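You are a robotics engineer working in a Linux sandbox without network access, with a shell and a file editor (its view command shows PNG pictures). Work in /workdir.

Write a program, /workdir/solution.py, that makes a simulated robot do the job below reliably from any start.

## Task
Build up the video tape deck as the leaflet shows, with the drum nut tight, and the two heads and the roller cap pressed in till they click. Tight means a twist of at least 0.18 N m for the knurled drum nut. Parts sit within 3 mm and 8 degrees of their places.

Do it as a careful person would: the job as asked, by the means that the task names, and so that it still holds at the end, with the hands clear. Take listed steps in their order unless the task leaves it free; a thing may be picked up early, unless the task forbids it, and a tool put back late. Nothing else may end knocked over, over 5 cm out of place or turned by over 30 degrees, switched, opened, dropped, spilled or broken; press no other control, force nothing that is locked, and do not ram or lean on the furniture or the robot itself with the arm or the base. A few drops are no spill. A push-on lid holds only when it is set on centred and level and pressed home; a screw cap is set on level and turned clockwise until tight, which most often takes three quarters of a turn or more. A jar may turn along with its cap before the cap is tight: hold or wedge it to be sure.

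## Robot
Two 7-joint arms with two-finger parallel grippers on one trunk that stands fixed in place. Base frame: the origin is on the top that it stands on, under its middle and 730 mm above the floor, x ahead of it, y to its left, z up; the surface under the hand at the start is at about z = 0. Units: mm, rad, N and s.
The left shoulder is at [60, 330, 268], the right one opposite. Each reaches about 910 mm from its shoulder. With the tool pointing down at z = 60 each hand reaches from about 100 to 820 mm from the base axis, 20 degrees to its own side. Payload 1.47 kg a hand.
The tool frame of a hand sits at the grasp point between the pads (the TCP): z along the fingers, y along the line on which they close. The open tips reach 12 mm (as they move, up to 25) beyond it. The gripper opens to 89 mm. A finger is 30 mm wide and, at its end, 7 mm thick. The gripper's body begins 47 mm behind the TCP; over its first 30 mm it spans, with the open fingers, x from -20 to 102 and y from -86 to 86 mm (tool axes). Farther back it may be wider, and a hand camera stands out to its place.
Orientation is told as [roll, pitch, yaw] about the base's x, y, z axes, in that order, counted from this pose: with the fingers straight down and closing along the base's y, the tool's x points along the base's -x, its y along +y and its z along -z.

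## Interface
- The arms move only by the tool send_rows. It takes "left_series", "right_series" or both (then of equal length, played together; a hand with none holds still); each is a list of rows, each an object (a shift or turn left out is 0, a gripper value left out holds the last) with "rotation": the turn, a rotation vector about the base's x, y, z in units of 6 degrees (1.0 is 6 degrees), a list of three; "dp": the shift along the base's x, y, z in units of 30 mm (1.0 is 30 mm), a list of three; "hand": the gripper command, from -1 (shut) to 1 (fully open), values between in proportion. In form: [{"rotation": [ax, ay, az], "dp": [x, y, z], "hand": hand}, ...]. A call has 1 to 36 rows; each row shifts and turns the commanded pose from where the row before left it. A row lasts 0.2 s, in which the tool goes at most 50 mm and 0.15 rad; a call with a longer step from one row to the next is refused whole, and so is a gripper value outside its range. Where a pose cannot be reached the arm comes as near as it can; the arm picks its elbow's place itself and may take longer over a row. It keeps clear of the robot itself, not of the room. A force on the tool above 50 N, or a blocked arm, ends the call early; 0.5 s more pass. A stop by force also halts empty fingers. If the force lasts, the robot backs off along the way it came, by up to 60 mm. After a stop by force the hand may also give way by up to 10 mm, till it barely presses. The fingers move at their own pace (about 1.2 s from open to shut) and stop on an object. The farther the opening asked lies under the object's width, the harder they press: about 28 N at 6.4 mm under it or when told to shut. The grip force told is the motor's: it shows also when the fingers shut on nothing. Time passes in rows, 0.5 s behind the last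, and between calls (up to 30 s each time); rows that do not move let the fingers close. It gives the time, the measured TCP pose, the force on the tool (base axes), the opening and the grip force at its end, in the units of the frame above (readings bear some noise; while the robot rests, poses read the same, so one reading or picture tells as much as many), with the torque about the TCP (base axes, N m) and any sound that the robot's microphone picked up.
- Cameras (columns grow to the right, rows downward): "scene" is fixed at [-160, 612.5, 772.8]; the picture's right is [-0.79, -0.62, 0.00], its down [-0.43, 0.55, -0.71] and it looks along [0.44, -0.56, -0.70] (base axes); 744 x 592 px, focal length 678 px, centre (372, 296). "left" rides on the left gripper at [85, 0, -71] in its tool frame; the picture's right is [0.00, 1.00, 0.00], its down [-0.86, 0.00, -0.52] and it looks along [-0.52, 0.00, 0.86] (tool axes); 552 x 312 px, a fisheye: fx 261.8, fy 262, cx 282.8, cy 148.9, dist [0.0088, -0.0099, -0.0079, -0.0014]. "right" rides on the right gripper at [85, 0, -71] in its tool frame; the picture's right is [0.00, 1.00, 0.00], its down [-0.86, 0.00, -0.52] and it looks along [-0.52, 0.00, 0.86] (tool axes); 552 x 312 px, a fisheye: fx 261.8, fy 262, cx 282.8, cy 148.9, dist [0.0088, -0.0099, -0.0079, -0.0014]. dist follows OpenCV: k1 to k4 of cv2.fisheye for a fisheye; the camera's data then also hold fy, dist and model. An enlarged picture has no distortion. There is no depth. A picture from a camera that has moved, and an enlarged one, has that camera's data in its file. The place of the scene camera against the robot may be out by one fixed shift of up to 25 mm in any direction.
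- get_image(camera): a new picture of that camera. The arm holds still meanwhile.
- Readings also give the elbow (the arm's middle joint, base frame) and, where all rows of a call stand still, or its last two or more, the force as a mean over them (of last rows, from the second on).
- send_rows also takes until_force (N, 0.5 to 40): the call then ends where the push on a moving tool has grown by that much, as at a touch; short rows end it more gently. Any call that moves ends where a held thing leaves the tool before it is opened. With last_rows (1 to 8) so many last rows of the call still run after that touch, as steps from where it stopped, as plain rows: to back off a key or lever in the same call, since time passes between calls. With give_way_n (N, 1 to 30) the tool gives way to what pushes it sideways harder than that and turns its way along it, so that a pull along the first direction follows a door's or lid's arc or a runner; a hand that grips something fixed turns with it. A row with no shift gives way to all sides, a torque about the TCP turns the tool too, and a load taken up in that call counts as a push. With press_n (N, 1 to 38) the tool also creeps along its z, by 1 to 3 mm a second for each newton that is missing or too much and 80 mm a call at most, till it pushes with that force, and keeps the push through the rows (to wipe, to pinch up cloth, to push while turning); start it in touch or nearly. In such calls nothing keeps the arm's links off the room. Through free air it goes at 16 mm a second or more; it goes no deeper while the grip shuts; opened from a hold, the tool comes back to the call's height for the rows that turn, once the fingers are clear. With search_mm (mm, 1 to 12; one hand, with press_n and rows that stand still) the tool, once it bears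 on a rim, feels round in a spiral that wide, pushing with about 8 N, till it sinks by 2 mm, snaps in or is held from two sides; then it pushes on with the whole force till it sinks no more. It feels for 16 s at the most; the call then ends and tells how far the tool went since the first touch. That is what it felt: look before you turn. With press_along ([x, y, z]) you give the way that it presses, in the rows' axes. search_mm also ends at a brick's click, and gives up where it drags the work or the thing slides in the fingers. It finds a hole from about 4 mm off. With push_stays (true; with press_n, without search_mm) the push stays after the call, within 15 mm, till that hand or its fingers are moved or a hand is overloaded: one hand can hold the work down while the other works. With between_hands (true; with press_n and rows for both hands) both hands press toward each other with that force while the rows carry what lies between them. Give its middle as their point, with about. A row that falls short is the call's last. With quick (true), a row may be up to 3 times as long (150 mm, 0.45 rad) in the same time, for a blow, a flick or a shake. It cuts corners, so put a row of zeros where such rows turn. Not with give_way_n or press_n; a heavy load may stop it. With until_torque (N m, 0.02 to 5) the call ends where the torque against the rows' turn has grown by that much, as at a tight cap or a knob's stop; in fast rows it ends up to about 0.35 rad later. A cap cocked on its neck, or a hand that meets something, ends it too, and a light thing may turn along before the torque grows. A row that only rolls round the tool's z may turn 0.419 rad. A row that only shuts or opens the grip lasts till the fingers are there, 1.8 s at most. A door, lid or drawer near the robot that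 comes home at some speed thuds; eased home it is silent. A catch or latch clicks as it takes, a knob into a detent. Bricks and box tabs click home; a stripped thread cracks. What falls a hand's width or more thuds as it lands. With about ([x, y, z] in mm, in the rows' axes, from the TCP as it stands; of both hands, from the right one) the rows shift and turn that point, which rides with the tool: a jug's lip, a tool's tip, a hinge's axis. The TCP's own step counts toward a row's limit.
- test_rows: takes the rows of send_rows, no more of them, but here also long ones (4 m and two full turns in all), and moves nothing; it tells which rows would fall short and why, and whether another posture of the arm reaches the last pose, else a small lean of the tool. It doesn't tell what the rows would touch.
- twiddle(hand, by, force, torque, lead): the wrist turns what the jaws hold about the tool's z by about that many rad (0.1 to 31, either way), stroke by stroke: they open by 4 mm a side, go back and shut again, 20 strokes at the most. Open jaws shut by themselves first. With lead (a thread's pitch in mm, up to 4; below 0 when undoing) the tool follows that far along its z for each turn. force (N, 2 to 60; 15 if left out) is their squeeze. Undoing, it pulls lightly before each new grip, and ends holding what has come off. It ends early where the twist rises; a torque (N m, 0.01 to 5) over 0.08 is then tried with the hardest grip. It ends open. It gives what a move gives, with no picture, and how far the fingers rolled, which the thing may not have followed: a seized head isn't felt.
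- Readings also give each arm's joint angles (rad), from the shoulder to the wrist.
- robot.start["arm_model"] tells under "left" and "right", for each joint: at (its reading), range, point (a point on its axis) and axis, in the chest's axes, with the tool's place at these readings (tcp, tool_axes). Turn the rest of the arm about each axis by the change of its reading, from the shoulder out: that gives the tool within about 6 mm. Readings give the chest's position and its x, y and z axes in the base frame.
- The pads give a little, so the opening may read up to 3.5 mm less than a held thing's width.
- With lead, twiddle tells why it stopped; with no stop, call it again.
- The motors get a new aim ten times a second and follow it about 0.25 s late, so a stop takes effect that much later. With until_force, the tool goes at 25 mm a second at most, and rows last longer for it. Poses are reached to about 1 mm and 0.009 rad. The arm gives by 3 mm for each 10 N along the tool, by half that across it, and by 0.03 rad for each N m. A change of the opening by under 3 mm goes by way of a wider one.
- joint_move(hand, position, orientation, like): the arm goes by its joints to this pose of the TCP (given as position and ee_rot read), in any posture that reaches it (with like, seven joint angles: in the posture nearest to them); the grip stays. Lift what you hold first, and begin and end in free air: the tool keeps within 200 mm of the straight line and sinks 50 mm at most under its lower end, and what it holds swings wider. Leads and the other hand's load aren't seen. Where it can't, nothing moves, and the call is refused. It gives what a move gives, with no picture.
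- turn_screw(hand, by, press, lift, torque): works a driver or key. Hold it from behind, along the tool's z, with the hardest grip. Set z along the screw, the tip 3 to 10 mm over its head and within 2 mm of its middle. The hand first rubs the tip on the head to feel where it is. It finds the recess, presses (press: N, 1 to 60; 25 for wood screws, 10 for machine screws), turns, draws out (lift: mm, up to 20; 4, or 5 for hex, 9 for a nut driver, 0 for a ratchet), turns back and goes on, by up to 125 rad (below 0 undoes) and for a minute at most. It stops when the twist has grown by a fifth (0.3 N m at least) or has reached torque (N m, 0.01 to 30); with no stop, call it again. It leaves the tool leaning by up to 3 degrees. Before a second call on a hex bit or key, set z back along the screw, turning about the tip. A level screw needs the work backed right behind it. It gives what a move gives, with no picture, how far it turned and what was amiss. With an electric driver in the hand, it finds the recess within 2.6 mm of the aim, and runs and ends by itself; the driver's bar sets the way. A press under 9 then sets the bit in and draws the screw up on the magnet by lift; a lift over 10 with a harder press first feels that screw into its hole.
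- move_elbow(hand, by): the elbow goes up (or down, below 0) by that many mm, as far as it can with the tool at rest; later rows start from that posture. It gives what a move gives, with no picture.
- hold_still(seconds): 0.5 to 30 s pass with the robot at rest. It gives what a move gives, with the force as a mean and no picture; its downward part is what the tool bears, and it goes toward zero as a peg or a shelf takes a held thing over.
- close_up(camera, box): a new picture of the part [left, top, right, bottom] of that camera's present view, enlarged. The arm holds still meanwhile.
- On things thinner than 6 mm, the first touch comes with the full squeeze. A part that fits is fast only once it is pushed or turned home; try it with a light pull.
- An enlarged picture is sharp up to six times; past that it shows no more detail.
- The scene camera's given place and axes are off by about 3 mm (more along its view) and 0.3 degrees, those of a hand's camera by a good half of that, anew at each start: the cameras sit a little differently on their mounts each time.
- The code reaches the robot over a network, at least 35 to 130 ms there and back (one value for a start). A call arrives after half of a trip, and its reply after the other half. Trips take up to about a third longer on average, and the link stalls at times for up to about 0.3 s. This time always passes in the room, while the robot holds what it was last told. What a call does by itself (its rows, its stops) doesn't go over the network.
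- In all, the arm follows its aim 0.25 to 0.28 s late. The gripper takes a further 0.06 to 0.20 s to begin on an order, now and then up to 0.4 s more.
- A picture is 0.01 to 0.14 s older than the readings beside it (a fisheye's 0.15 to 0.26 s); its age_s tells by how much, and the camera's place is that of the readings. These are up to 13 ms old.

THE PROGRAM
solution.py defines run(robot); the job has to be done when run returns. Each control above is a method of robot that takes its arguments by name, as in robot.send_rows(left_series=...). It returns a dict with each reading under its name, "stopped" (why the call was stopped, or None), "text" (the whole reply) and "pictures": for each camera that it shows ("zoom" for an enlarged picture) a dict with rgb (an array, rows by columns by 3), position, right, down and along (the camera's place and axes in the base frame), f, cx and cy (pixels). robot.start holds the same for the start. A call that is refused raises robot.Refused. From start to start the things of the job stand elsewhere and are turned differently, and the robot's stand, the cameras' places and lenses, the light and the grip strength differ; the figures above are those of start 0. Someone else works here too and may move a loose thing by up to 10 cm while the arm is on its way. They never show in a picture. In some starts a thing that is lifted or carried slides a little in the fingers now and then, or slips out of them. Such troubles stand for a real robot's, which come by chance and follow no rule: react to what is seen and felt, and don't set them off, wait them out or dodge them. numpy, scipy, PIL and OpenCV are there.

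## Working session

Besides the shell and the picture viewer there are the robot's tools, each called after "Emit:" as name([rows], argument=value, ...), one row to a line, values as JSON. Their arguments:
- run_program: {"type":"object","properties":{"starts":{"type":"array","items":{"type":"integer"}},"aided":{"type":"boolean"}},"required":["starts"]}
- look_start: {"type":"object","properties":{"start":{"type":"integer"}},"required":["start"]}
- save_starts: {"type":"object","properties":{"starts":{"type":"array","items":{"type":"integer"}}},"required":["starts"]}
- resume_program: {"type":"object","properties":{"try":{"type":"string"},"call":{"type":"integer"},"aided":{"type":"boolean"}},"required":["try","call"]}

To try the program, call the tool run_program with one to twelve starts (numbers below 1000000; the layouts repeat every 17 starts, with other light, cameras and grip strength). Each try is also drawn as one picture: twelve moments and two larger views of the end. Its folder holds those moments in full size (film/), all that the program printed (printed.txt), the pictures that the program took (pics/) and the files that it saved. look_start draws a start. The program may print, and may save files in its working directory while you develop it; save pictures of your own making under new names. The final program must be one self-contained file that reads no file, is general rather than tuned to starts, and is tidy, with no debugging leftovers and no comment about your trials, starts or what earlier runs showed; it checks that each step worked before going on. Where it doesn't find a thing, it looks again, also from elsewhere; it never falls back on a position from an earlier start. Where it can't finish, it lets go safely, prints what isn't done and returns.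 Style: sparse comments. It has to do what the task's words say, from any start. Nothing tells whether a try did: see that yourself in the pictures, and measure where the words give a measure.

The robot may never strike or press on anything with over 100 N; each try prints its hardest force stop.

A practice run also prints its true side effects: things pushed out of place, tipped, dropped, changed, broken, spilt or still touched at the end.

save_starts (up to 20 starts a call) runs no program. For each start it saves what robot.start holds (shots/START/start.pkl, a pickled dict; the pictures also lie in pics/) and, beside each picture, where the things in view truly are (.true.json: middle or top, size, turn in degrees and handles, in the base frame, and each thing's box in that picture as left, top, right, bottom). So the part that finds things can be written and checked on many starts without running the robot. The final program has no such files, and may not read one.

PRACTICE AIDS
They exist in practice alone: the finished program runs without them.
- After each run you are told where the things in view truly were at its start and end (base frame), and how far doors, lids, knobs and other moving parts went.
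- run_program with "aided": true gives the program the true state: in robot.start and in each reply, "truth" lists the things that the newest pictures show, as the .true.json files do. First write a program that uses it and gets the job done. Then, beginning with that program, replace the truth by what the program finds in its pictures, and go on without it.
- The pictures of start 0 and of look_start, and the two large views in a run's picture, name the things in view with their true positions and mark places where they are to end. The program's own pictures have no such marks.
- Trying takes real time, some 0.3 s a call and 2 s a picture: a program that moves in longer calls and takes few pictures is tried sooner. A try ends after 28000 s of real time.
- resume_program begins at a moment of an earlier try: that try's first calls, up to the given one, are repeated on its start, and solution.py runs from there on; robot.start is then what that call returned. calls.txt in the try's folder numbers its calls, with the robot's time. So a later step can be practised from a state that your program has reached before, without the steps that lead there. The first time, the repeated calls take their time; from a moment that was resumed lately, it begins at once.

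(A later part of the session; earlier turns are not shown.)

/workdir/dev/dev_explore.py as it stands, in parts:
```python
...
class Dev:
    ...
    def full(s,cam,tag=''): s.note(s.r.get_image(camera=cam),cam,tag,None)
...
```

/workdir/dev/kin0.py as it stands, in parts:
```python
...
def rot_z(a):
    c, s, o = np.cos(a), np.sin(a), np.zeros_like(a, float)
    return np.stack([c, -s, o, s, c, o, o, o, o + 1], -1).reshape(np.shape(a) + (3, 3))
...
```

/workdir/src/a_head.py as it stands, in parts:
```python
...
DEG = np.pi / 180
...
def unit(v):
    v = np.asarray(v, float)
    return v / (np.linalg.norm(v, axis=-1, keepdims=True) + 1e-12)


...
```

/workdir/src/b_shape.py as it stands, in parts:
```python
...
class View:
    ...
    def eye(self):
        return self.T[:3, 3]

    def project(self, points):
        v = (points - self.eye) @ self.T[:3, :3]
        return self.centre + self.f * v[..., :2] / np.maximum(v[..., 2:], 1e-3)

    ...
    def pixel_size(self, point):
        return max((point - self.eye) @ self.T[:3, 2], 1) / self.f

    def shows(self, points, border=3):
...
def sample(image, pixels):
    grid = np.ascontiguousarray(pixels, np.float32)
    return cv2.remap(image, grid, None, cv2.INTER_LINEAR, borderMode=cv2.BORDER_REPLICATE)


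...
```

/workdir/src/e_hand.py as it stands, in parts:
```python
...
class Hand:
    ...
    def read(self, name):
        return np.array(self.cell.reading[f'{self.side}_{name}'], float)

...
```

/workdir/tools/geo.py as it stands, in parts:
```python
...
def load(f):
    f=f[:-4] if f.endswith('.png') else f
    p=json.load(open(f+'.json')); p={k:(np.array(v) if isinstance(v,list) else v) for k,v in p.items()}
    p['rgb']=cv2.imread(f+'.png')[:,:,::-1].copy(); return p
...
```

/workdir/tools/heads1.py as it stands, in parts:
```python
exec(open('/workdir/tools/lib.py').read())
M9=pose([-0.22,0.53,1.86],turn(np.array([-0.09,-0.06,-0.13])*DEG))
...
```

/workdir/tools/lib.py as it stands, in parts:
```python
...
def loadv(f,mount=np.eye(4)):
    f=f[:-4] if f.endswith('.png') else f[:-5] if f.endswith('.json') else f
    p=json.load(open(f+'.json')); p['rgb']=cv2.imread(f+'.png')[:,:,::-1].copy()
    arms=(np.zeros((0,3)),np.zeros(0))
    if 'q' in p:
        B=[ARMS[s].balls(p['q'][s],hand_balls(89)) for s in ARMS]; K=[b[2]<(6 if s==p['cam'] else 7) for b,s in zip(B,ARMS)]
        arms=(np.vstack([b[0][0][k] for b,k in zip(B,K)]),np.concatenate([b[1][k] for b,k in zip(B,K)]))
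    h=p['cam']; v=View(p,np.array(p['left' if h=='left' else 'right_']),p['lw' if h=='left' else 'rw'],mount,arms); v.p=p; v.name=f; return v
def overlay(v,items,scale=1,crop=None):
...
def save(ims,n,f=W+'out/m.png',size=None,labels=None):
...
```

```bash
cd /workdir; cat dev/z_log.py dev/y_data.py dev/y_exp3.py tools/lib.py tools/build.sh tools/lg.sh; ls runs; ls runs/011_start17 | head -30; ls runs/011_start17 | wc -l
```

```text
import json, sys, time as _time, traceback
np.set_printoptions(precision=2, suppress=True, linewidth=220)
_LOG = open('log.txt', 'w')
def log(*a):
    print(*a, file=_LOG, flush=True)
class Logged:
    def __init__(s, robot):
        s.r, s.start, s.Refused, s.n, s.k, s.last, s.truth = robot, robot.start, robot.Refused, 0, 0, robot.start, {}
        s.take(robot.start)
    def take(s, r):
        for name in {t['name'] for t in r.get('truth') or []}:
            new = [t for t in r['truth'] if t['name'] == name]
            old = [t for t in s.truth.get(name, []) if 'guide' in name and len(new) < 2 and np.linalg.norm(np.subtract(t['centre'], new[0]['centre'])) > 5]
            s.truth[name] = (new + old[:1])
    def __getattr__(s, name):
        def call(**k):
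            s.n += 1
            brief = {a: (len(v) if 'series' in a else np.round(v, 2).tolist() if isinstance(v, (list, float)) else v) for a, v in k.items() if a not in ('like', 'orientation', 'box')}
            try: r = getattr(s.r, name)(**k)
            except s.Refused as e:
                s.n -= 1; log('   REFUSED', name, brief, e); raise
            s.take(r)
            if name in ('close_up', 'get_image'):
                p = dict(list(r['pictures'].values())[0]); f = 'p%03d' % s.k; s.k += 1
                cv2.imwrite(f + '.png', p.pop('rgb')[:, :, ::-1], [cv2.IMWRITE_PNG_COMPRESSION, 1])
                T = {h: pose(s.last[h + '_position'], Rotation.from_euler('xyz', s.last[h + '_ee_rot']).as_matrix() @ DOWN) for h in ('left', 'right')}
                p.update(q={h: s.last[h + '_joint angles'] for h in T}, cam=k['camera'], left=T['left'], right_=T['right'], lw=s.last['left_width'], rw=s.last['right_width'], truth=r.get('truth'), call=s.n, note=getattr(s, 'note', None) if 'note' in s.__dict__ else None)
                json.dump({a: (v.tolist() if isinstance(v, np.ndarray) else v) for a, v in p.items()}, open(f + '.json', 'w'))
                log('  #%d %s %s' % (s.n, f, k['camera']))
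            else:
                s.last = r; h = k.get('hand') or ('left' if 'left_series' in k else 'right' if 'right_series' in k else None)
                extra = [l for l in r['text'].split('\n') if not l.startswith(('left_', 'right_', 'time:', 'chest', 'head pan', 'hardest')) and 'joints allow' not in l and l.strip()]
                if h: log('  #%d %.0fs %s %s -> %s F%s M%s w%.1f g%.0f %s' % (s.n, r['time'], name, ' '.join('%s=%s' % x for x in brief.items()), r[h + '_position'], r[h + '_force'], r[h + '_ft_torque'], r[h + '_width'], r[h + '_finger_force'], ' | '.join(extra)))
                elif extra: log('  #%d' % s.n, ' | '.join(extra))
            return r
        return call
TRUE_NAMES = {'sound head': 'silver sound head', 'erase head': 'red erase head', 'lower drum': 'dull lower drum', 'head drum': 'green-topped head drum', 'drum nut': 'knurled drum nut', 'pinch roller': 'rubber pinch roller', 'roller cap': 'yellow roller cap', 'guide roller': 'white guide roller', 'small gear': 'small blue gear', 'large gear': 'large white gear', 'clutch wheel': 'orange clutch wheel', 'black reel': 'black reel table', 'grey reel': 'grey reel table'}
def run(robot):
    robot = Logged(robot); cell = Cell(robot); L, R = cell.hands
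    try: experiment(robot, cell, L, R)
    except Exception: print(traceback.format_exc()[-600:])
def true_pose(t):
    return pose(np.array(t['centre']) - [0, 0, t['size'][2] / 2], rot_z(t['yaw'] * DEG))
def experiment(robot, cell, L, R):
    t0 = _time.time(); miss = []
    cell.park(L)
    for hand, s in ((R, -1), (L, 1)):
        robot.note = 'tile'
        for x, y in ((170, 350), (170, 110), (470, 110), (470, 350)):
            try: cell.tile(hand, x, s * y)
            except Trouble: miss.append((x, s * y))
        deck = true_pose(robot.truth['video tape deck'][0]); deck[2, 3] = 0
        robot.note = 'mount'
        try: cell.calibrate(hand, deck)
        except Trouble: miss.append('mount')
        if s < 0:
            robot.note = 'leaflet'
            try:
                X = np.array([620., -20, 110]); hand.travel(hand.view_options(X, 100, [(d, 0, e * DEG, 0) for d in (330, 380) for e in (25, 35, 45)], Solids())); hand.look(X, 600)
            except Trouble: miss.append('leaflet')
        for name in dict.fromkeys(TRUE_NAMES.values()):
            for t in list(robot.truth.get(name, [])):
                X = np.array(t['centre'], float)
                if X[1] * s < 0 or (X[1] == 0 and s < 0): continue
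                robot.note = name
                S = Solids(); S.add_box((-135, -100, 0), (135, 100, 45), deck)
                for els in (((230, 88, 0), (260, 76, .6), (300, 66, 1.5)), ((220, 52, 0), (260, 58, .6))):
                    az = [t['yaw'] * DEG + (np.pi / 2 if 'sound' in name else 0) + k * np.pi for k in range(2)] if name.endswith('head') and els[0][1] < 60 else np.arange(8) * np.pi / 4
                    try: hand.travel(hand.view_options(X, 60, [(d, a, e * DEG, c) for d, e, c in els for a in az], S)); hand.look(X, 110)
                    except Trouble: miss.append(name)
        cell.park(hand)
    print(miss, '%.0f s' % (_time.time() - t0))
def run(robot):
    robot = Logged(robot); cell = Cell(robot); L, R = cell.hands
    try: experiment(robot, cell, L, R)
    except Exception: print(traceback.format_exc()[-900:])
def true_pose(t):
    return pose(np.array(t['centre']) - [0, 0, t['size'][2] / 2], rot_z(t['yaw'] * DEG))
def rel(A, B):
    D = inverse(A) @ B; return np.r_[D[:3, 3], turn_vector(D[:3, :3]) / DEG]
def experiment(robot, cell, L, R):
    parts = parts_in_order(); room = cell.room; room.left = 500; room.leaflet = pose((640, 0, 0)); room.leaflet_reach = 215; room.right = -508
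    for hand in (R, L):
        cell.park(hand.other)
        deck = true_pose(robot.truth['video tape deck'][0]); deck[2, 3] = 0
        deck, views = cell.calibrate(hand, deck)
    guides = list(robot.truth['white guide roller'])
    for part in parts:
        t = guides.pop() if 'guide' in part.name else robot.truth[TRUE_NAMES[part.name]][0]
        part.T = true_pose(t); part.tilt = t['tilt']
    last = L
    for part in parts:
        if part.tilt: continue
        log('=====', part.name)
        hand = L if part.T[1, 3] > 0 else R
        if hand is not last: cell.park(last)
        last = hand
        S = room.solids(0); S.add_box((-110, -150, 0), (110, 150, 9), pose((354, -300, 0), rot_z(-88 * DEG)))
        hand.travel(hand.free_options([viewer(part.middle(), d, a, e * DEG) for a in np.arange(12) * .52 for d, e in ((230, 88), (260, 75))], [0, .6] * 12)); v1 = hand.look(part.middle(), 90)
        yaws = np.arange(12) * np.pi / 6 if part.round else np.arange(4) * np.pi / 2
        widths = [2 * part.half[1 - k % 2] for k in range(len(yaws))]
        holds = [pose((0, 0, part.zone[0] + tip_reach(w)), rot_z(a) @ DOWN) for a, w in zip(yaws, widths)]
        paths = np.array([[shifted(part.T @ H, [0, 0, 110]), part.T @ H] for H in holds]); balls = hand_balls(widths[0] + 16)
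        k = hand.travel(hand.options(paths, crowding(hand_gap(S, balls[balls[:, 3] > 12], paths[:, 1])), S, balls[balls[:, 3] > 12])); H, w = holds[k], widths[k]
        hand.grip(w + 16)
        T0 = part.T; part.T = fit(part.shape, part.T, [v1], [2, 2, .2, .003, .003, .05]); log('fit', rel(T0, part.T))
        hand.glide(shifted(part.T @ H, [0, 0, part.height - part.zone[0] + 12]))
        v2 = hand.look(part.middle(), 90); part.T = fit(part.shape, part.T, [v1, v2], [2, 2, .2, .003, .003, .05]); log('fit', rel(T0, part.T), edge_support(part.shape, part.T, v2))
        part.T = pose(part.T[:3, 3], rot_z(heading(part.T)))
        hand.glide(part.T @ H, 4, until_force=6)
        hand.grip(0); log('width', w, hand.width)
        held = inverse(hand.tool) @ part.T; held[1, 3] = 0
        hand.glide(shifted(hand.tool, [0, 0, 120]), 12)
        seat = deck @ part.seat
        spins = np.arange(12) * np.pi / 6 if part.round else [0, np.pi]
        S = room.solids(0)
        for x, y, _, _, r, top in POSTS.values():
            X = apply(deck, [x, y, 0])
            if np.hypot(*(X - seat[:3, 3])[:2]) > 3: S.add_cylinder(X[0], X[1], r, top)
        for o in parts:
            if o.fitted and np.hypot(*(o.T - seat)[:2, 3]) > 3: S.add_cylinder(*o.T[:2, 3], o.radius, o.T[2, 3] + o.height)
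        G = np.array([seat @ pose(R=rot_z(a)) @ inverse(held) for a in spins]); balls = hand_balls(w + 12)
        paths = np.array([[shifted(g, [0, 0, 110 - seat[2, 3]]), g] for g in G])
        k = hand.travel(hand.options(paths, crowding(hand_gap(S, balls, G) + 2) + (hand.arm.strain(hand.q) * 0), S, balls[balls[:, 3] > 12])); spin = pose(R=rot_z(spins[k]))
        def see(size):
            nonlocal deck, held
            v = hand.look((apply(hand.tool @ held, [0, 0, 0]) + seat[:3, 3]) / 2, size)
            T = fit(part.shape, hand.tool @ held, [v], [.15, .1, 2, .003, .02, .003], axes=hand.tool[:3, :3]); new = inverse(hand.tool) @ T
            sup = edge_support(part.shape, T, v)
            v.covers += [(part.shape, T)] + [(o.shape, o.T) for o in parts if o.fitted]
            D = fit(DECK, deck, [v], [5, 5, .5, .001, .001, .05]); log('held', rel(held, new), sup, 'deck', rel(deck, D), edge_support(DECK, D, v))
            deck = pose([*D[:2, 3], 0], rot_z(heading(D))); held = new
        see(220); seat = deck @ part.seat
        hand.glide(shifted(seat @ spin @ inverse(held), [0, 0, part.entry - seat[2, 3] + 6]), 12)
        see(130); seat = deck @ part.seat; G = seat @ spin @ inverse(held)
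        hand.settle(shifted(G, [0, 0, part.entry - seat[2, 3] + 3]))
        log('off seat', hand.tool[:3, 3] - G[:3, 3])
        r = hand.send([{}] * 12, press_n=3); log('off seat', hand.tool[:3, 3] - G[:3, 3])
        if part.clicks:
            for n in (6, 10, 15, 22):
                r = hand.send([{}] * 6, press_n=n); log('off seat', hand.tool[:3, 3] - G[:3, 3], {a: b for a, b in r.items() if not a.startswith(('left', 'right', 'text', 'truth', 'chest', 'time', 'pic'))})
                if 'click' in r['text']: break
        elif 'nut' in part.name:
            hand.glide(shifted(hand.aim, [0, 0, .5]))
            span = 2.; R0 = hand.aim[:3, :3]
            if hand.arm.room_to_limits(hand.q - np.r_[np.zeros(6), span] * (1 if hand.side == 'left' else -1)) < .1: R0 = rot_z(span) @ R0
            for k in range(30):
                P = np.r_[G[:2, 3], G[2, 3] + max(0, 7 - k * span / 2 / np.pi * 1.25)]
                hand.grip(w + 8); hand.glide(pose(P, R0), sweep=.14); hand.grip(0)
                stop = hand.glide(pose(P, rot_z(-span) @ R0), sweep=.07, until_torque=.12); log('turned', wrap(heading(hand.tool) - heading(pose(R=R0))), robot.truth)  if 0 else None
                if stop:
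                    log('stop after', k, wrap(heading(hand.tool) - heading(pose(R=R0))))
                    for tq in (.2, .3):
                        h0 = heading(hand.tool); stop = hand.glide(pose(hand.aim[:3, 3], rot_z(-.5) @ hand.aim[:3, :3]), sweep=.015, until_torque=tq); log('more', tq, heading(hand.tool) - h0)
                    break
        elif hand.tool[2, 3] - G[2, 3] > 2.5:
            r = hand.send([{}] * 4, press_n=8, search_mm=4); log('off seat', hand.tool[:3, 3] - G[:3, 3])
        hand.grip(w + 12)
        hand.glide(shifted(hand.tool, [0, 0, 115 - seat[2, 3] - part.zone[0]]), 12)
        v = hand.look(part.middle(seat), 90); part.T = fit(part.shape, seat, [v], [.3, .3, 5, .01, .01, .03]); part.fitted = True
        print(part.name, rel(seat, part.T), '%.2f' % edge_support(part.shape, part.T, v)[0], robot.truth[TRUE_NAMES[part.name]][0]['foot_top_z'])
    cell.park(last)
import sys,json,glob,os,time
W='/workdir/'
for _f in sorted(glob.glob(W+'src/[a-e]_*.py')): exec(compile(open(_f).read(),_f,'exec'))
np.set_printoptions(precision=2,suppress=True,linewidth=200)
import pickle
START=pickle.load(open(W+'shots/0/start.pkl','rb')); ARMS={s:Arm(s,START) for s in ('left','right')}
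def loadv(f,mount=np.eye(4)):
    f=f[:-4] if f.endswith('.png') else f[:-5] if f.endswith('.json') else f
    p=json.load(open(f+'.json')); p['rgb']=cv2.imread(f+'.png')[:,:,::-1].copy()
    arms=(np.zeros((0,3)),np.zeros(0))
    if 'q' in p:
        B=[ARMS[s].balls(p['q'][s],hand_balls(89)) for s in ARMS]; K=[b[2]<(6 if s==p['cam'] else 7) for b,s in zip(B,ARMS)]
        arms=(np.vstack([b[0][0][k] for b,k in zip(B,K)]),np.concatenate([b[1][k] for b,k in zip(B,K)]))
    h=p['cam']; v=View(p,np.array(p['left' if h=='left' else 'right_']),p['lw' if h=='left' else 'rw'],mount,arms); v.p=p; v.name=f; return v
def overlay(v,items,scale=1,crop=None):
    im=cv2.resize(v.rgb,None,fx=scale,fy=scale,interpolation=cv2.INTER_CUBIC)
    for sh,T in items:
        P,_=v.edges(sh,T)
        for u in (v.project(apply(T,P))+.5)*scale-.5: cv2.circle(im,(int(u[0]*16),int(u[1]*16)),10,(255,0,255),-1,cv2.LINE_AA,4)
    if crop is not None:
        X,size=crop; u=(v.project(np.array(X))+.5)*scale; h=size/2/v.pixel_size(np.array(X))*scale
        im=cv2.getRectSubPix(im,(int(2*h),int(2*h)),tuple(map(float,u)))
    return im
def save(ims,n,f=W+'out/m.png',size=None,labels=None):
    if size: ims=[cv2.resize(i,(size,size*i.shape[0]//i.shape[1]),interpolation=cv2.INTER_AREA) for i in ims]
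    h=max(i.shape[0] for i in ims); w=max(i.shape[1] for i in ims); M=np.zeros((h*((len(ims)+n-1)//n),w*n,3),np.uint8)
    for k,i in enumerate(ims):
        i=np.ascontiguousarray(i)
        if labels: cv2.putText(i,str(labels[k]),(2,11),0,.38,(255,255,0),1,cv2.LINE_AA)
        M[h*(k//n):h*(k//n)+i.shape[0],w*(k%n):w*(k%n)+i.shape[1]]=i
    cv2.imwrite(f,M[:,:,::-1])
#!/bin/bash
# build.sh files... : sources + given dev files -> solution.py
cd /workdir; cat src/*.py "$@" > solution.py; python3 -m py_compile solution.py
#!/bin/bash
# lg.sh run [from [to]] : compact log
sed -n "/${2:-.}/,/${3:-@@@}/p" /workdir/runs/$1*/log.txt | grep -v "^  #[0-9]* p[0-9]" | sed 's/the force on the tool changed by as much as was asked.*got/FORCE/; s/send_rows //; s/_series//; s/np.float64//g; s/position=\[[^]]*\]//; s/\([0-9]\.[0-9][0-9]\)[0-9]\{4,\}/\1/g; s/  */ /g; s/, / /g' | cut -c1-${W:-330}
002_start11
003_start11
004_start11
005_start4
006_start12
007_start9
008_start9
009_start9
010_start9
011_start17
011_start18
011_start22
011_start23
012_start19
012_start20
012_start21
012_start24
012_start25
012_start27
012_start28
012_start29
012_start30
012_start31
012_start32
012_start33
calls.txt
film
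film.png
log.txt
p000.json
p000.png
p001.json
p001.png
p002.json
p002.png
p003.json
p003.png
p004.json
p004.png
p005.json
p005.png
p006.json
p006.png
p007.json
p007.png
p008.json
p008.png
p009.json
p009.png
p010.json
p010.png
p011.json
p011.png
p012.json
p012.png
93
```

View /workdir/start0/pics/000_scene.png

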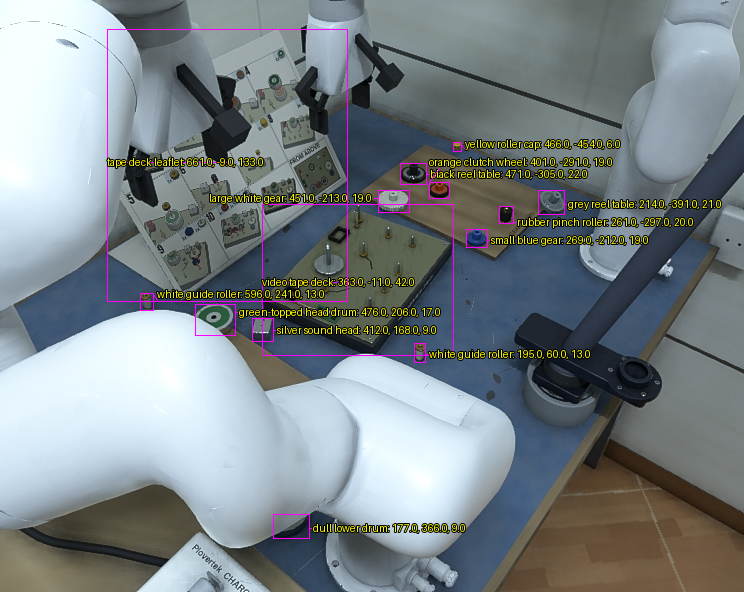

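```bash
cd /workdir; cat > tools/data.py <<'EOF'
exec(open('/workdir/tools/lib.py').read())
RUNS={int(d.split('start')[1])-17:d for d in glob.glob(W+'runs/01[12]_start*')}
del RUNS[3]
def notes(d): return [(f[:-5],json.load(open(f))['note']) for f in sorted(glob.glob(d+'/p*.json'))]
def truths(d):
    out={}
    for f in sorted(glob.glob(d+'/p*.json')):
        for t in json.load(open(f))['truth'] or []:
            k=t['name']
            if 'guide' in k:
                k=next((n for n in (k,k+'2') if n not in out or np.linalg.norm(np.subtract(out[n]['centre'],t['centre']))<5),k)
            out[k]=t
    return out
EOF
cat > tools/mos.py <<'EOF'
exec(open('/workdir/tools/data.py').read())
def mosaic(views,z=0,step=2.):
    xs=np.arange(820,-80,-step); ys=np.arange(600,-600,-step)
    P=np.stack([*np.meshgrid(xs,ys,indexing='ij'),np.full((len(xs),len(ys)),z)],-1)
    best=np.full(P.shape[:2],-9.); out=np.zeros(P.shape,np.uint8)
    for v in views:
        px=v.project(P); inside=((px>2)&(px<np.array(v.rgb.shape[1::-1])-3)).all(-1)
        ok=inside.copy(); ok[inside]=v.shows(P[inside])
        q=np.where(ok,-np.linalg.norm((px-v.centre)/v.rgb.shape[1],axis=-1),-9)
        m=q>best; out[m]=sample(v.rgb,px)[m]; best[m]=q[m]
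    return out
ims=[];lab=[]
for k in map(int,sys.argv[1:]):
    vs=[loadv(f) for f,n in notes(RUNS[k]) if n=='tile']
    print(k,len(vs),[v.rgb.shape for v in vs][:2],vs[0].f,[round(v.pixel_size(np.zeros(3)+[v.eye[0],v.eye[1],0]),2) for v in vs])
    ims.append(mosaic(vs)); lab.append(k)
save(ims,2,labels=lab)
EOF
python3 tools/mos.py 0 1 2 4
```

```text
0 8 [(552, 552, 3), (552, 552, 3)] 537.6 [np.float64(0.78), np.float64(0.79), np.float64(0.79), np.float64(0.79), np.float64(0.78), np.float64(0.79), np.float64(0.79), np.float64(0.79)]
1 8 [(552, 552, 3), (552, 552, 3)] 537.6 [np.float64(0.78), np.float64(0.79), np.float64(0.79), np.float64(0.79), np.float64(0.78), np.float64(0.79), np.float64(0.79), np.float64(0.79)]
2 8 [(552, 552, 3), (552, 552, 3)] 538.4 [np.float64(0.78), np.float64(0.79), np.float64(0.79), np.float64(0.79), np.float64(0.78), np.float64(0.79), np.float64(0.79), np.float64(0.79)]
4 8 [(552, 552, 3), (552, 552, 3)] 538.4 [np.float64(0.78), np.float64(0.79), np.float64(0.79), np.float64(0.79), np.float64(0.78), np.float64(0.79), np.float64(0.79), np.float64(0.79)]
```

View /workdir/out/m.png

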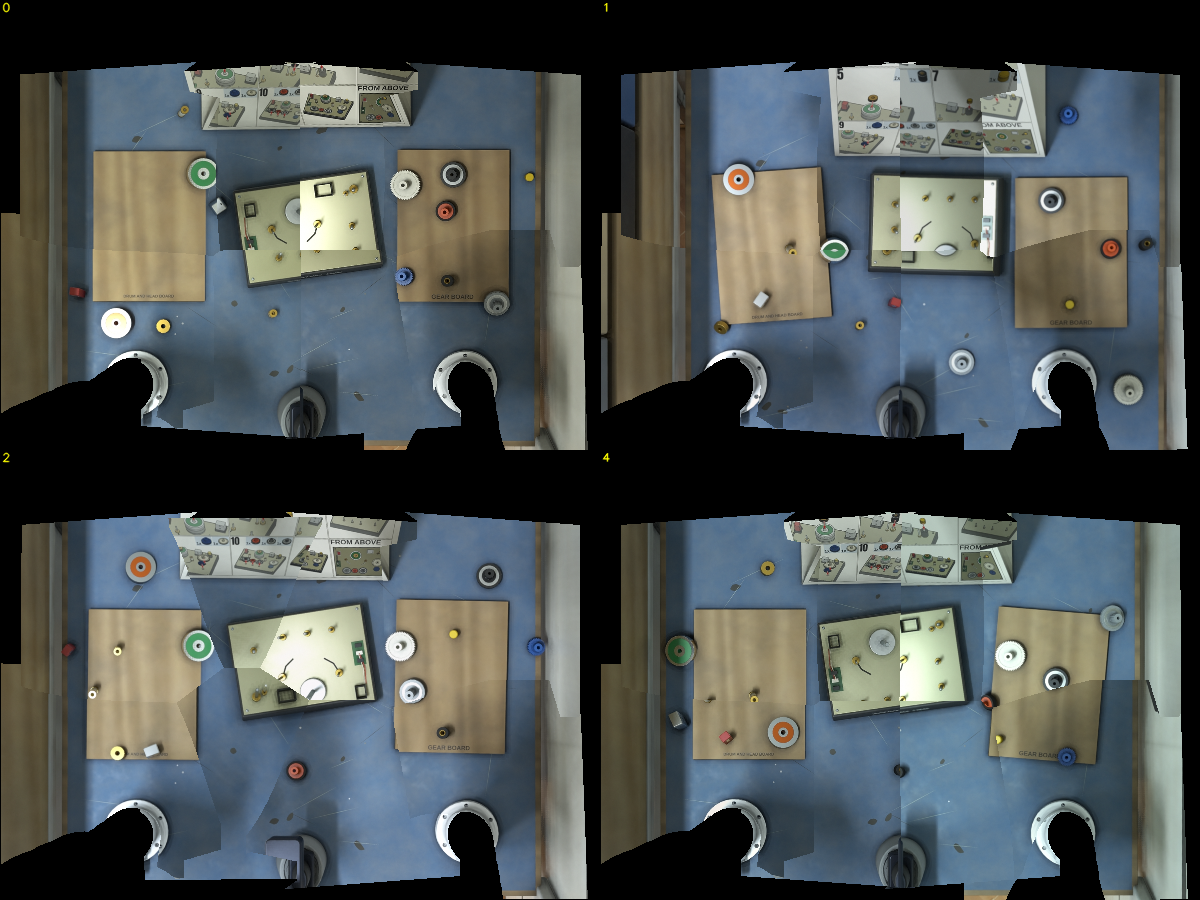

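```bash
cd /workdir; cat > tools/crops.py <<'EOF'
exec(open('/workdir/tools/data.py').read())
names=['silver sound head','red erase head','dull lower drum','green-topped head drum','knurled drum nut','rubber pinch roller','yellow roller cap','white guide roller','white guide roller2','small blue gear','large white gear','orange clutch wheel','black reel table','grey reel table']
mode=sys.argv[1]; ims=[]
TR={k:truths(d) for k,d in RUNS.items()}
VS={}
for k in sorted(RUNS): VS[k]=[(loadv(f),n) for f,n in notes(RUNS[k]) if (n=='tile')==(mode=='tile') and n not in ('mount','leaflet')]
for name in names:
  for k in sorted(RUNS):
    im=np.zeros((80,80,3),np.uint8)
    t=TR[k].get(name)
    if t:
        X=np.array(t['centre'],float); c=[]
        for v,n in VS[k]:
            if mode!='tile' and (n!=name.rstrip('2') or np.linalg.norm(v.project(X)-v.centre)>120): continue
            if not v.shows(X[None])[0]: continue
            el=unit(v.eye-X)[2]
            c.append((-el if mode!='obl' else el,v))
        if c:
            v=min(c,key=lambda a:a[0])[1]; im=overlay(v,[],1,(X,max(max(t['size'])*1.3,40)))
    ims.append(cv2.resize(im,(80,80),interpolation=cv2.INTER_AREA if im.shape[0]>80 else cv2.INTER_CUBIC))
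save(ims,len(RUNS)); print(sorted(RUNS))
EOF
python3 tools/crops.py tile; cp out/m.png out/m1.png; python3 tools/crops.py top; cp out/m.png out/m2.png;  python3 tools/crops.py obl; cp out/m.png out/m3.png
```

```text
[0, 1, 2, 4, 5, 6, 7, 8, 10, 11, 12, 13, 14, 15, 16]
[0, 1, 2, 4, 5, 6, 7, 8, 10, 11, 12, 13, 14, 15, 16]
[0, 1, 2, 4, 5, 6, 7, 8, 10, 11, 12, 13, 14, 15, 16]
```

View /workdir/out/m1.png

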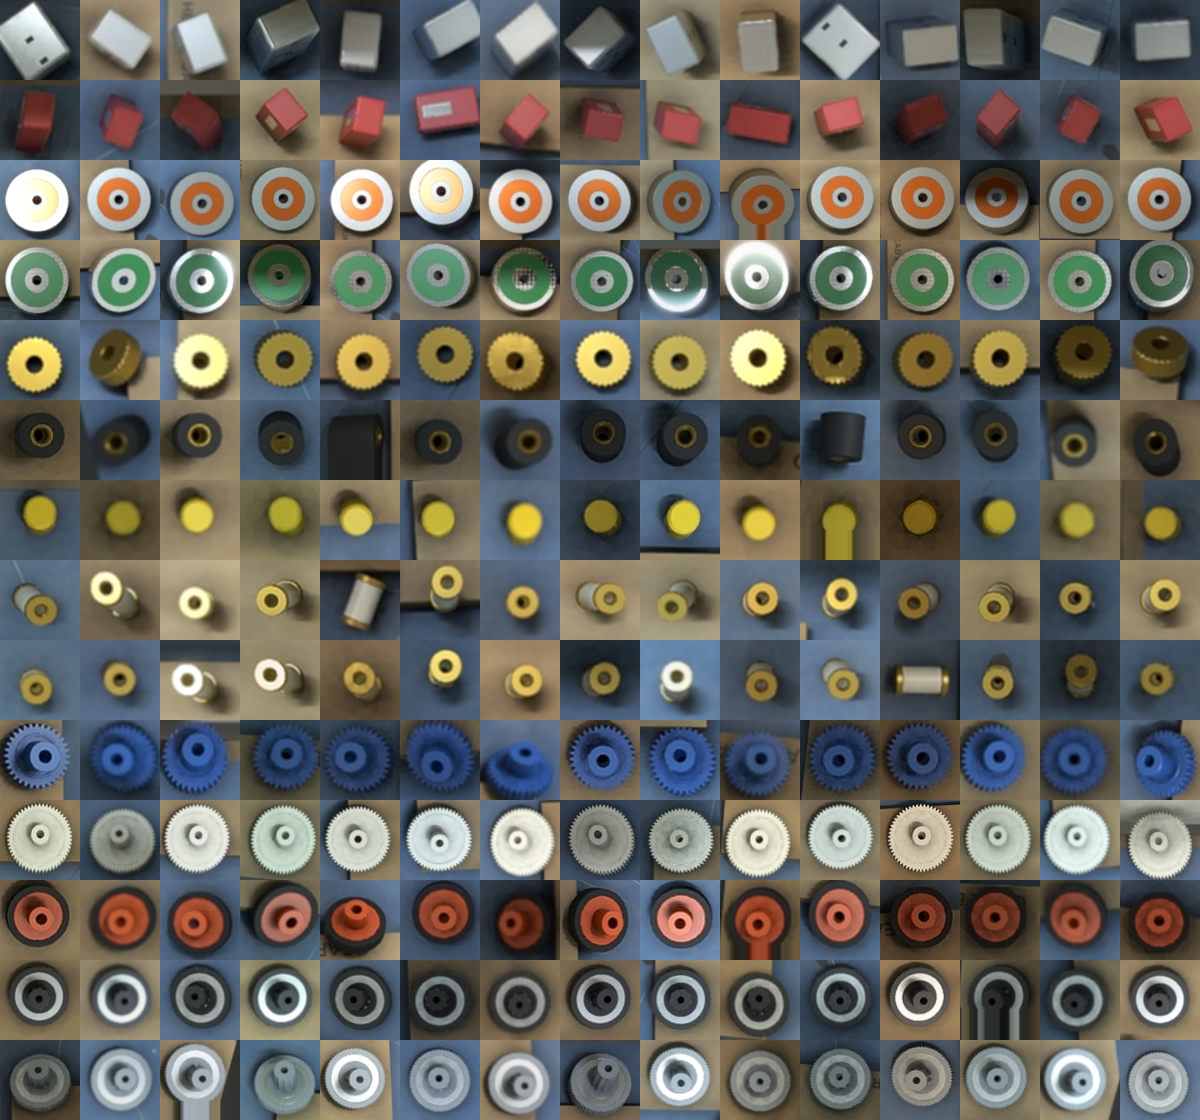

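View /workdir/out/m3.png

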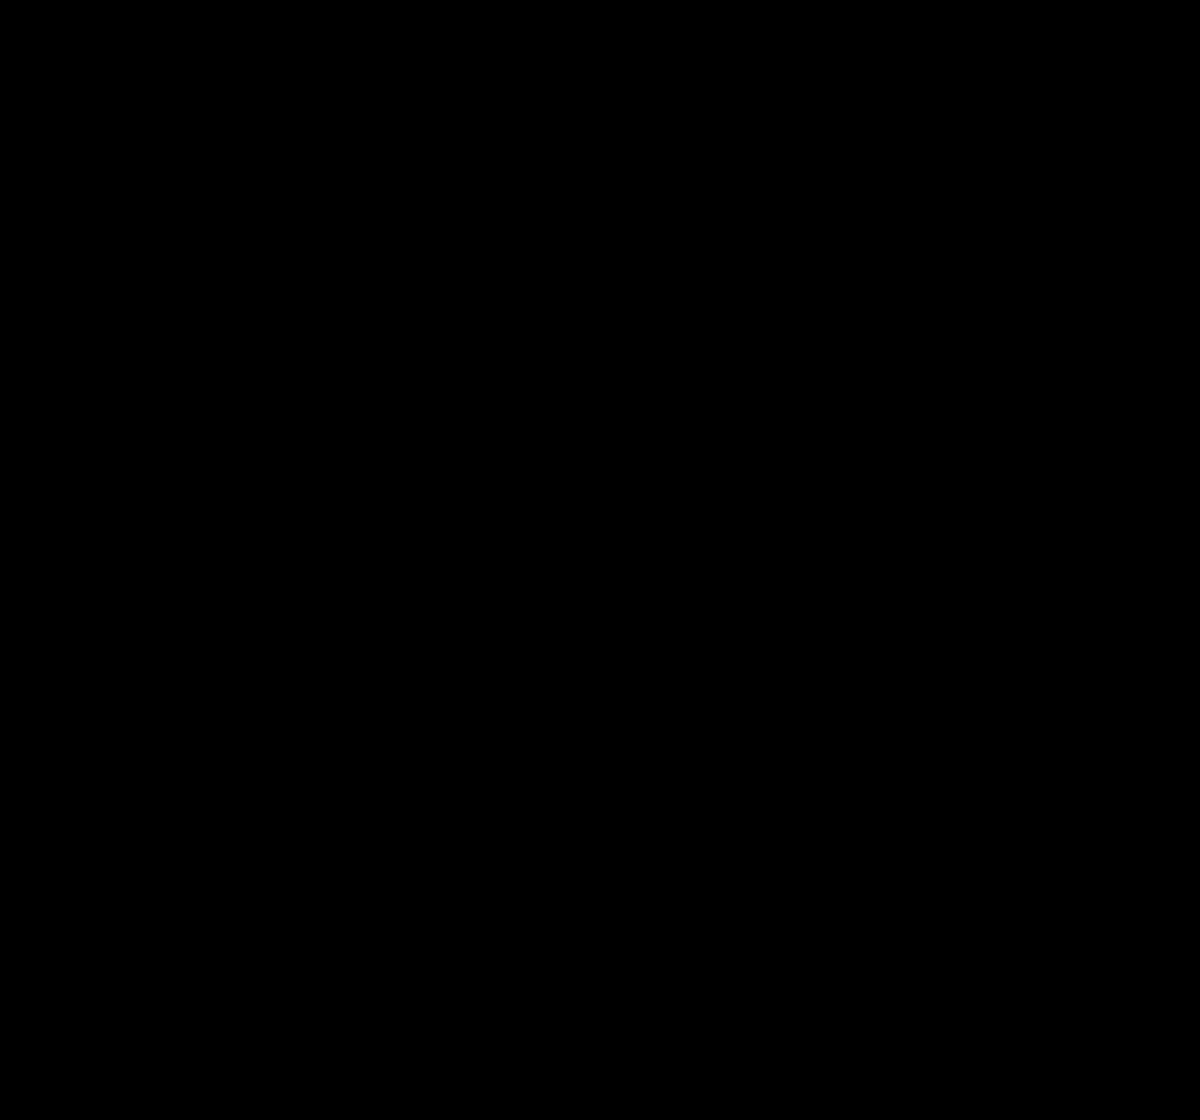

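```bash
cd /workdir; python3 - <<'EOF'
exec(open('/workdir/tools/data.py').read())
for f,n in notes(RUNS[0])[8:16]:
    v=loadv(f); print(f[-4:],n,v.rgb.shape,v.centre,v.f, [(t['name'],v.project(np.array(t['centre'],float))) for t in v.p['truth'] if t['name']==n])
EOF
sed -i 's/v.project(X)-v.centre)>120/v.project(X)-v.rgb.shape[0]\/2)>120/' tools/crops.py;  python3 tools/crops.py top; cp out/m.png out/m2.png;  python3 tools/crops.py obl; cp out/m.png out/m3.png
```

```text
p008 leaflet (552, 552, 3) [276.6 258.3] 340.8 []
p009 rubber pinch roller (552, 552, 3) [272.8 462.4] 1251.6 [('rubber pinch roller', array([275.21, 285.96]))]
p010 rubber pinch roller (552, 552, 3) [276.  460.6] 1254.4 [('rubber pinch roller', array([275.6 , 285.75]))]
p011 yellow roller cap (552, 552, 3) [278.4 440.7] 1101.3 [('yellow roller cap', array([275.69, 287.42]))]
p012 yellow roller cap (552, 552, 3) [272.5 460.4] 1253.0 [('yellow roller cap', array([275.2 , 285.73]))]
p013 small blue gear (552, 552, 3) [275.3 442.2] 1097.9 [('small blue gear', array([275.35, 287.41]))]
p014 small blue gear (552, 552, 3) [276.3 460.7] 1253.0 [('small blue gear', array([275.41, 285.79]))]
p015 large white gear (552, 552, 3) [273.4 441.5] 1096.8 [('large white gear', array([275.11, 287.43]))]
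[0, 1, 2, 4, 5, 6, 7, 8, 10, 11, 12, 13, 14, 15, 16]
[0, 1, 2, 4, 5, 6, 7, 8, 10, 11, 12, 13, 14, 15, 16]
```

View /workdir/out/m3.png

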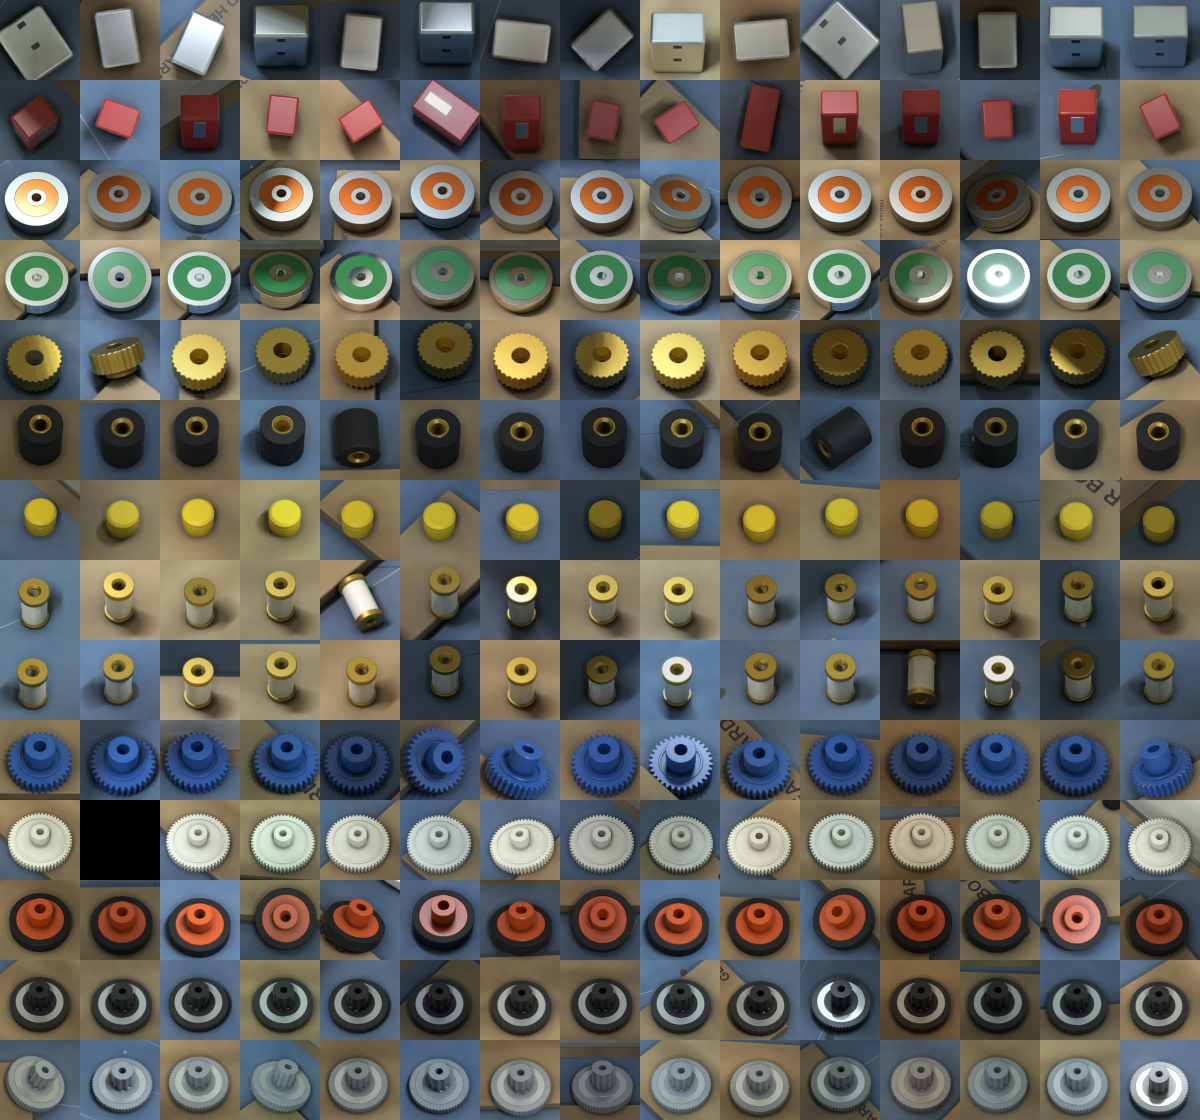

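```bash
cd /workdir; cat > /tmp/a.py <<'EOF'
exec(open('/workdir/tools/data.py').read())
ims=[];lab=[]
for k in sorted(RUNS):
    for f,n in notes(RUNS[k]):
        if n=='leaflet': ims.append(loadv(f).rgb[90:450]); lab.append(k)
save(ims,4,size=380,labels=lab)
EOF
python3 /tmp/a.py
```

```text
(no output)
```

View /workdir/out/m.png

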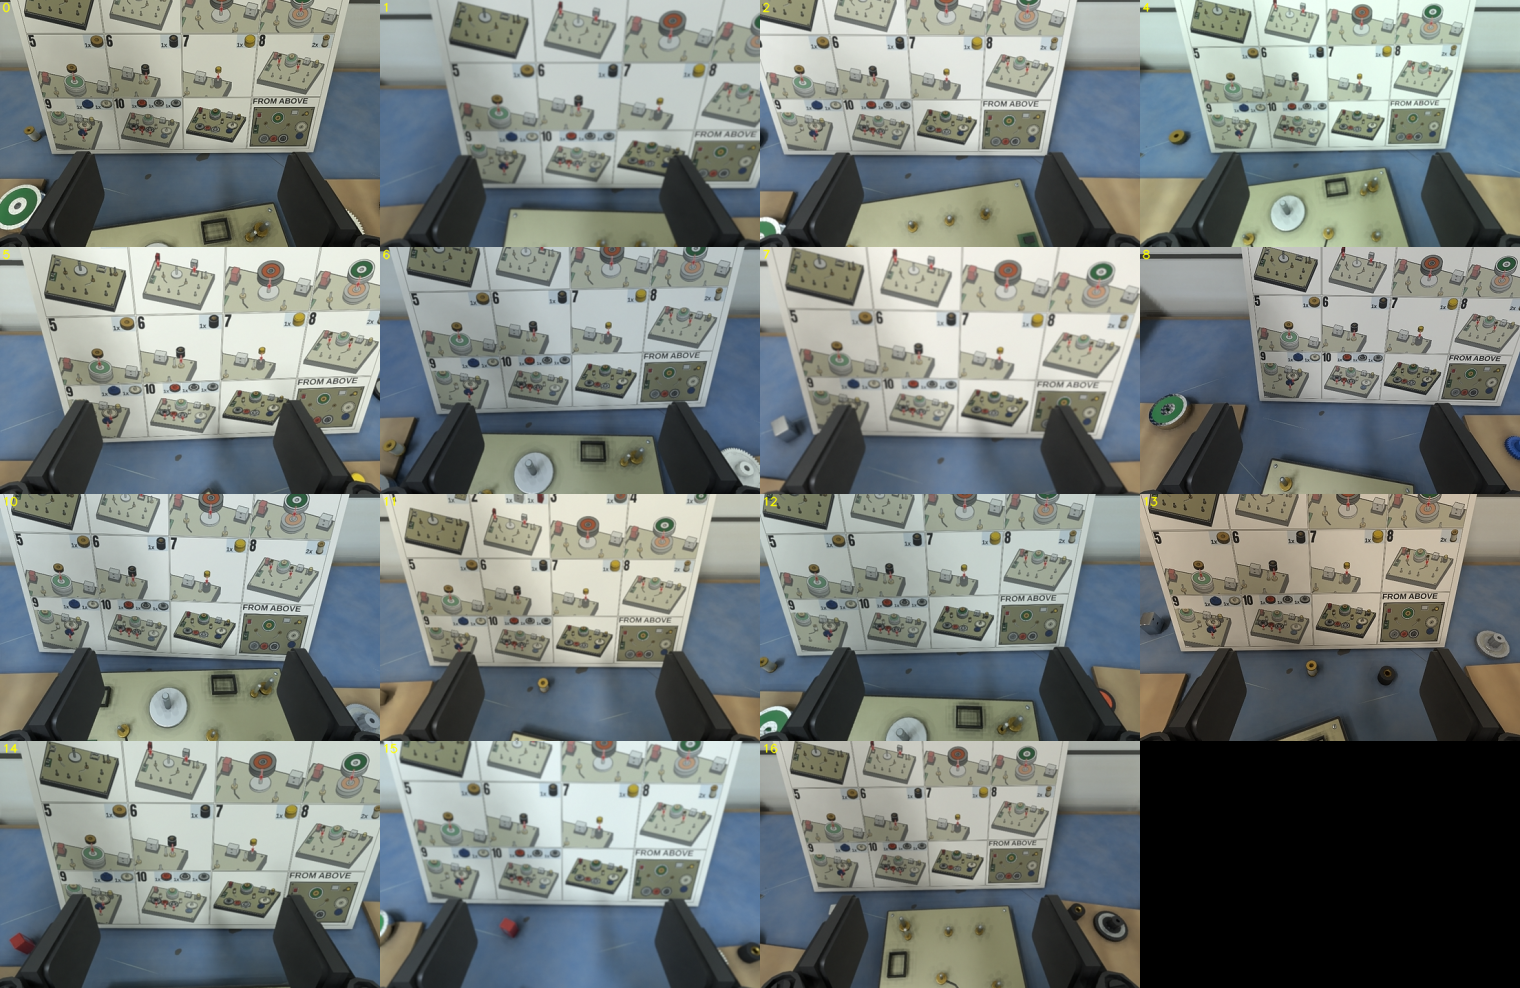

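```bash
cd /workdir; cat > /tmp/a.py <<'EOF'
exec(open('/workdir/tools/data.py').read())
ims=[];lab=[]
for k in sorted(RUNS):
    T=truths(RUNS[k]); L=T['tape deck leaflet']; D=T['video tape deck']
    print(k,'leaf',L['centre'],L['yaw'],'deck',D['centre'][:2],D['yaw'],[(n[:4],t['centre'][:2],t['yaw']) for n,t in T.items() if 'board' in n])
    X=np.array(L['centre'],float); X[2]=0; X=X+rot_z((L['yaw']+90)*DEG if abs(L['yaw'])>45 else L['yaw']*DEG)@np.array([-70,-150,45.])
    c=[]
    for f,n in notes(RUNS[k]):
        if n in('tile','leaflet'):
            v=loadv(f)
            if v.shows(X[None],45)[0]: c.append((v.pixel_size(X),v))
    if c: ims.append(overlay(min(c,key=lambda a:a[0])[1],[],2,(X,130))); lab.append(k)
save(ims,5,size=230,labels=lab); print(list(T.keys()), T['grey reel table'])
EOF
python3 /tmp/a.py
```

```text
0 leaf [661.0, -8.0, 133.0] -89.0 deck [363.0, -11.0] -82.0 [('gear', [370.0, -305.0], -90.0), ('drum', [370.0, 305.0], -90.0)]
1 leaf [605.0, -80.0, 133.0] -90.0 deck [371.0, -72.0] 88.0 [('gear', [318.0, -343.0], -90.0), ('drum', [329.0, 256.0], -86.0)]
2 leaf [656.0, 34.0, 133.0] -91.0 deck [393.0, -2.0] 99.0 [('gear', [368.0, -299.0], -91.0), ('drum', [352.0, 316.0], -91.0)]
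4 leaf [650.0, -11.0, 133.0] -89.0 deck [394.0, 14.0] -82.0 [('gear', [353.0, -296.0], -95.0), ('drum', [351.0, 301.0], -90.0)]
5 leaf [599.0, -59.0, 133.0] -88.0 deck [268.0, -44.0] -144.0 [('gear', [323.0, -342.0], -89.0), ('drum', [320.0, 255.0], -90.0)]
6 leaf [644.0, -21.0, 133.0] -89.0 deck [403.0, 4.0] -91.0 [('drum', [384.0, 322.0], -88.0), ('gear', [328.0, -325.0], -87.0)]
7 leaf [605.0, -30.0, 133.0] -91.0 deck [228.0, -29.0] -3.0 [('gear', [327.0, -347.0], -88.0), ('drum', [307.0, 270.0], -96.0)]
8 leaf [639.0, -109.0, 133.0] -91.0 deck [296.0, -12.0] -10.0 [('drum', [391.0, 238.0], -91.0), ('gear', [370.0, -355.0], -90.0)]
10 leaf [644.0, 7.0, 133.0] -92.0 deck [418.0, -16.0] -88.0 [('gear', [348.0, -319.0], -91.0), ('drum', [368.0, 282.0], -89.0)]
11 leaf [610.0, 6.0, 133.0] -90.0 deck [260.0, -13.0] -12.0 [('gear', [311.0, -304.0], -94.0), ('drum', [333.0, 305.0], -88.0)]
12 leaf [651.0, 12.0, 133.0] -89.0 deck [380.0, 11.0] -92.0 [('gear', [370.0, -329.0], -96.0), ('drum', [346.0, 301.0], -91.0)]
13 leaf [657.0, 9.0, 133.0] -89.0 deck [297.0, 22.0] -162.0 [('gear', [387.0, -341.0], -87.0), ('drum', [370.0, 305.0], -90.0)]
14 leaf [605.0, -50.0, 133.0] -90.0 deck [330.0, -46.0] -88.0 [('gear', [398.0, -397.0], -92.0), ('drum', [305.0, 264.0], -90.0)]
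15 leaf [645.0, -12.0, 133.0] -91.0 deck [205.0, 12.0] 107.0 [('gear', [337.0, -293.0], -85.0), ('drum', [370.0, 305.0], -90.0)]
16 leaf [654.0, 19.0, 133.0] -89.0 deck [376.0, -24.0] 3.0 [('gear', [372.0, -294.0], -98.0), ('drum', [311.0, 295.0], -97.0)]
['video tape deck', 'large white gear', 'small blue gear', 'grey reel table', 'black reel table', 'orange clutch wheel', 'dull lower drum', 'green-topped head drum', 'white guide roller', 'white guide roller2', 'rubber pinch roller', 'knurled drum nut', 'red erase head', 'silver sound head', 'yellow roller cap', 'thick copper wire spool', 'tape deck leaflet', 'gear board', 'drum and head board'] {'name': 'grey reel table', 'centre': [165.0, -158.0, 13.0], 'size': [50.0, 50.0, 26.0], 'yaw': 13.0, 'tilt': 0, 'foot_top_z': [0.0, 26.0]}
```

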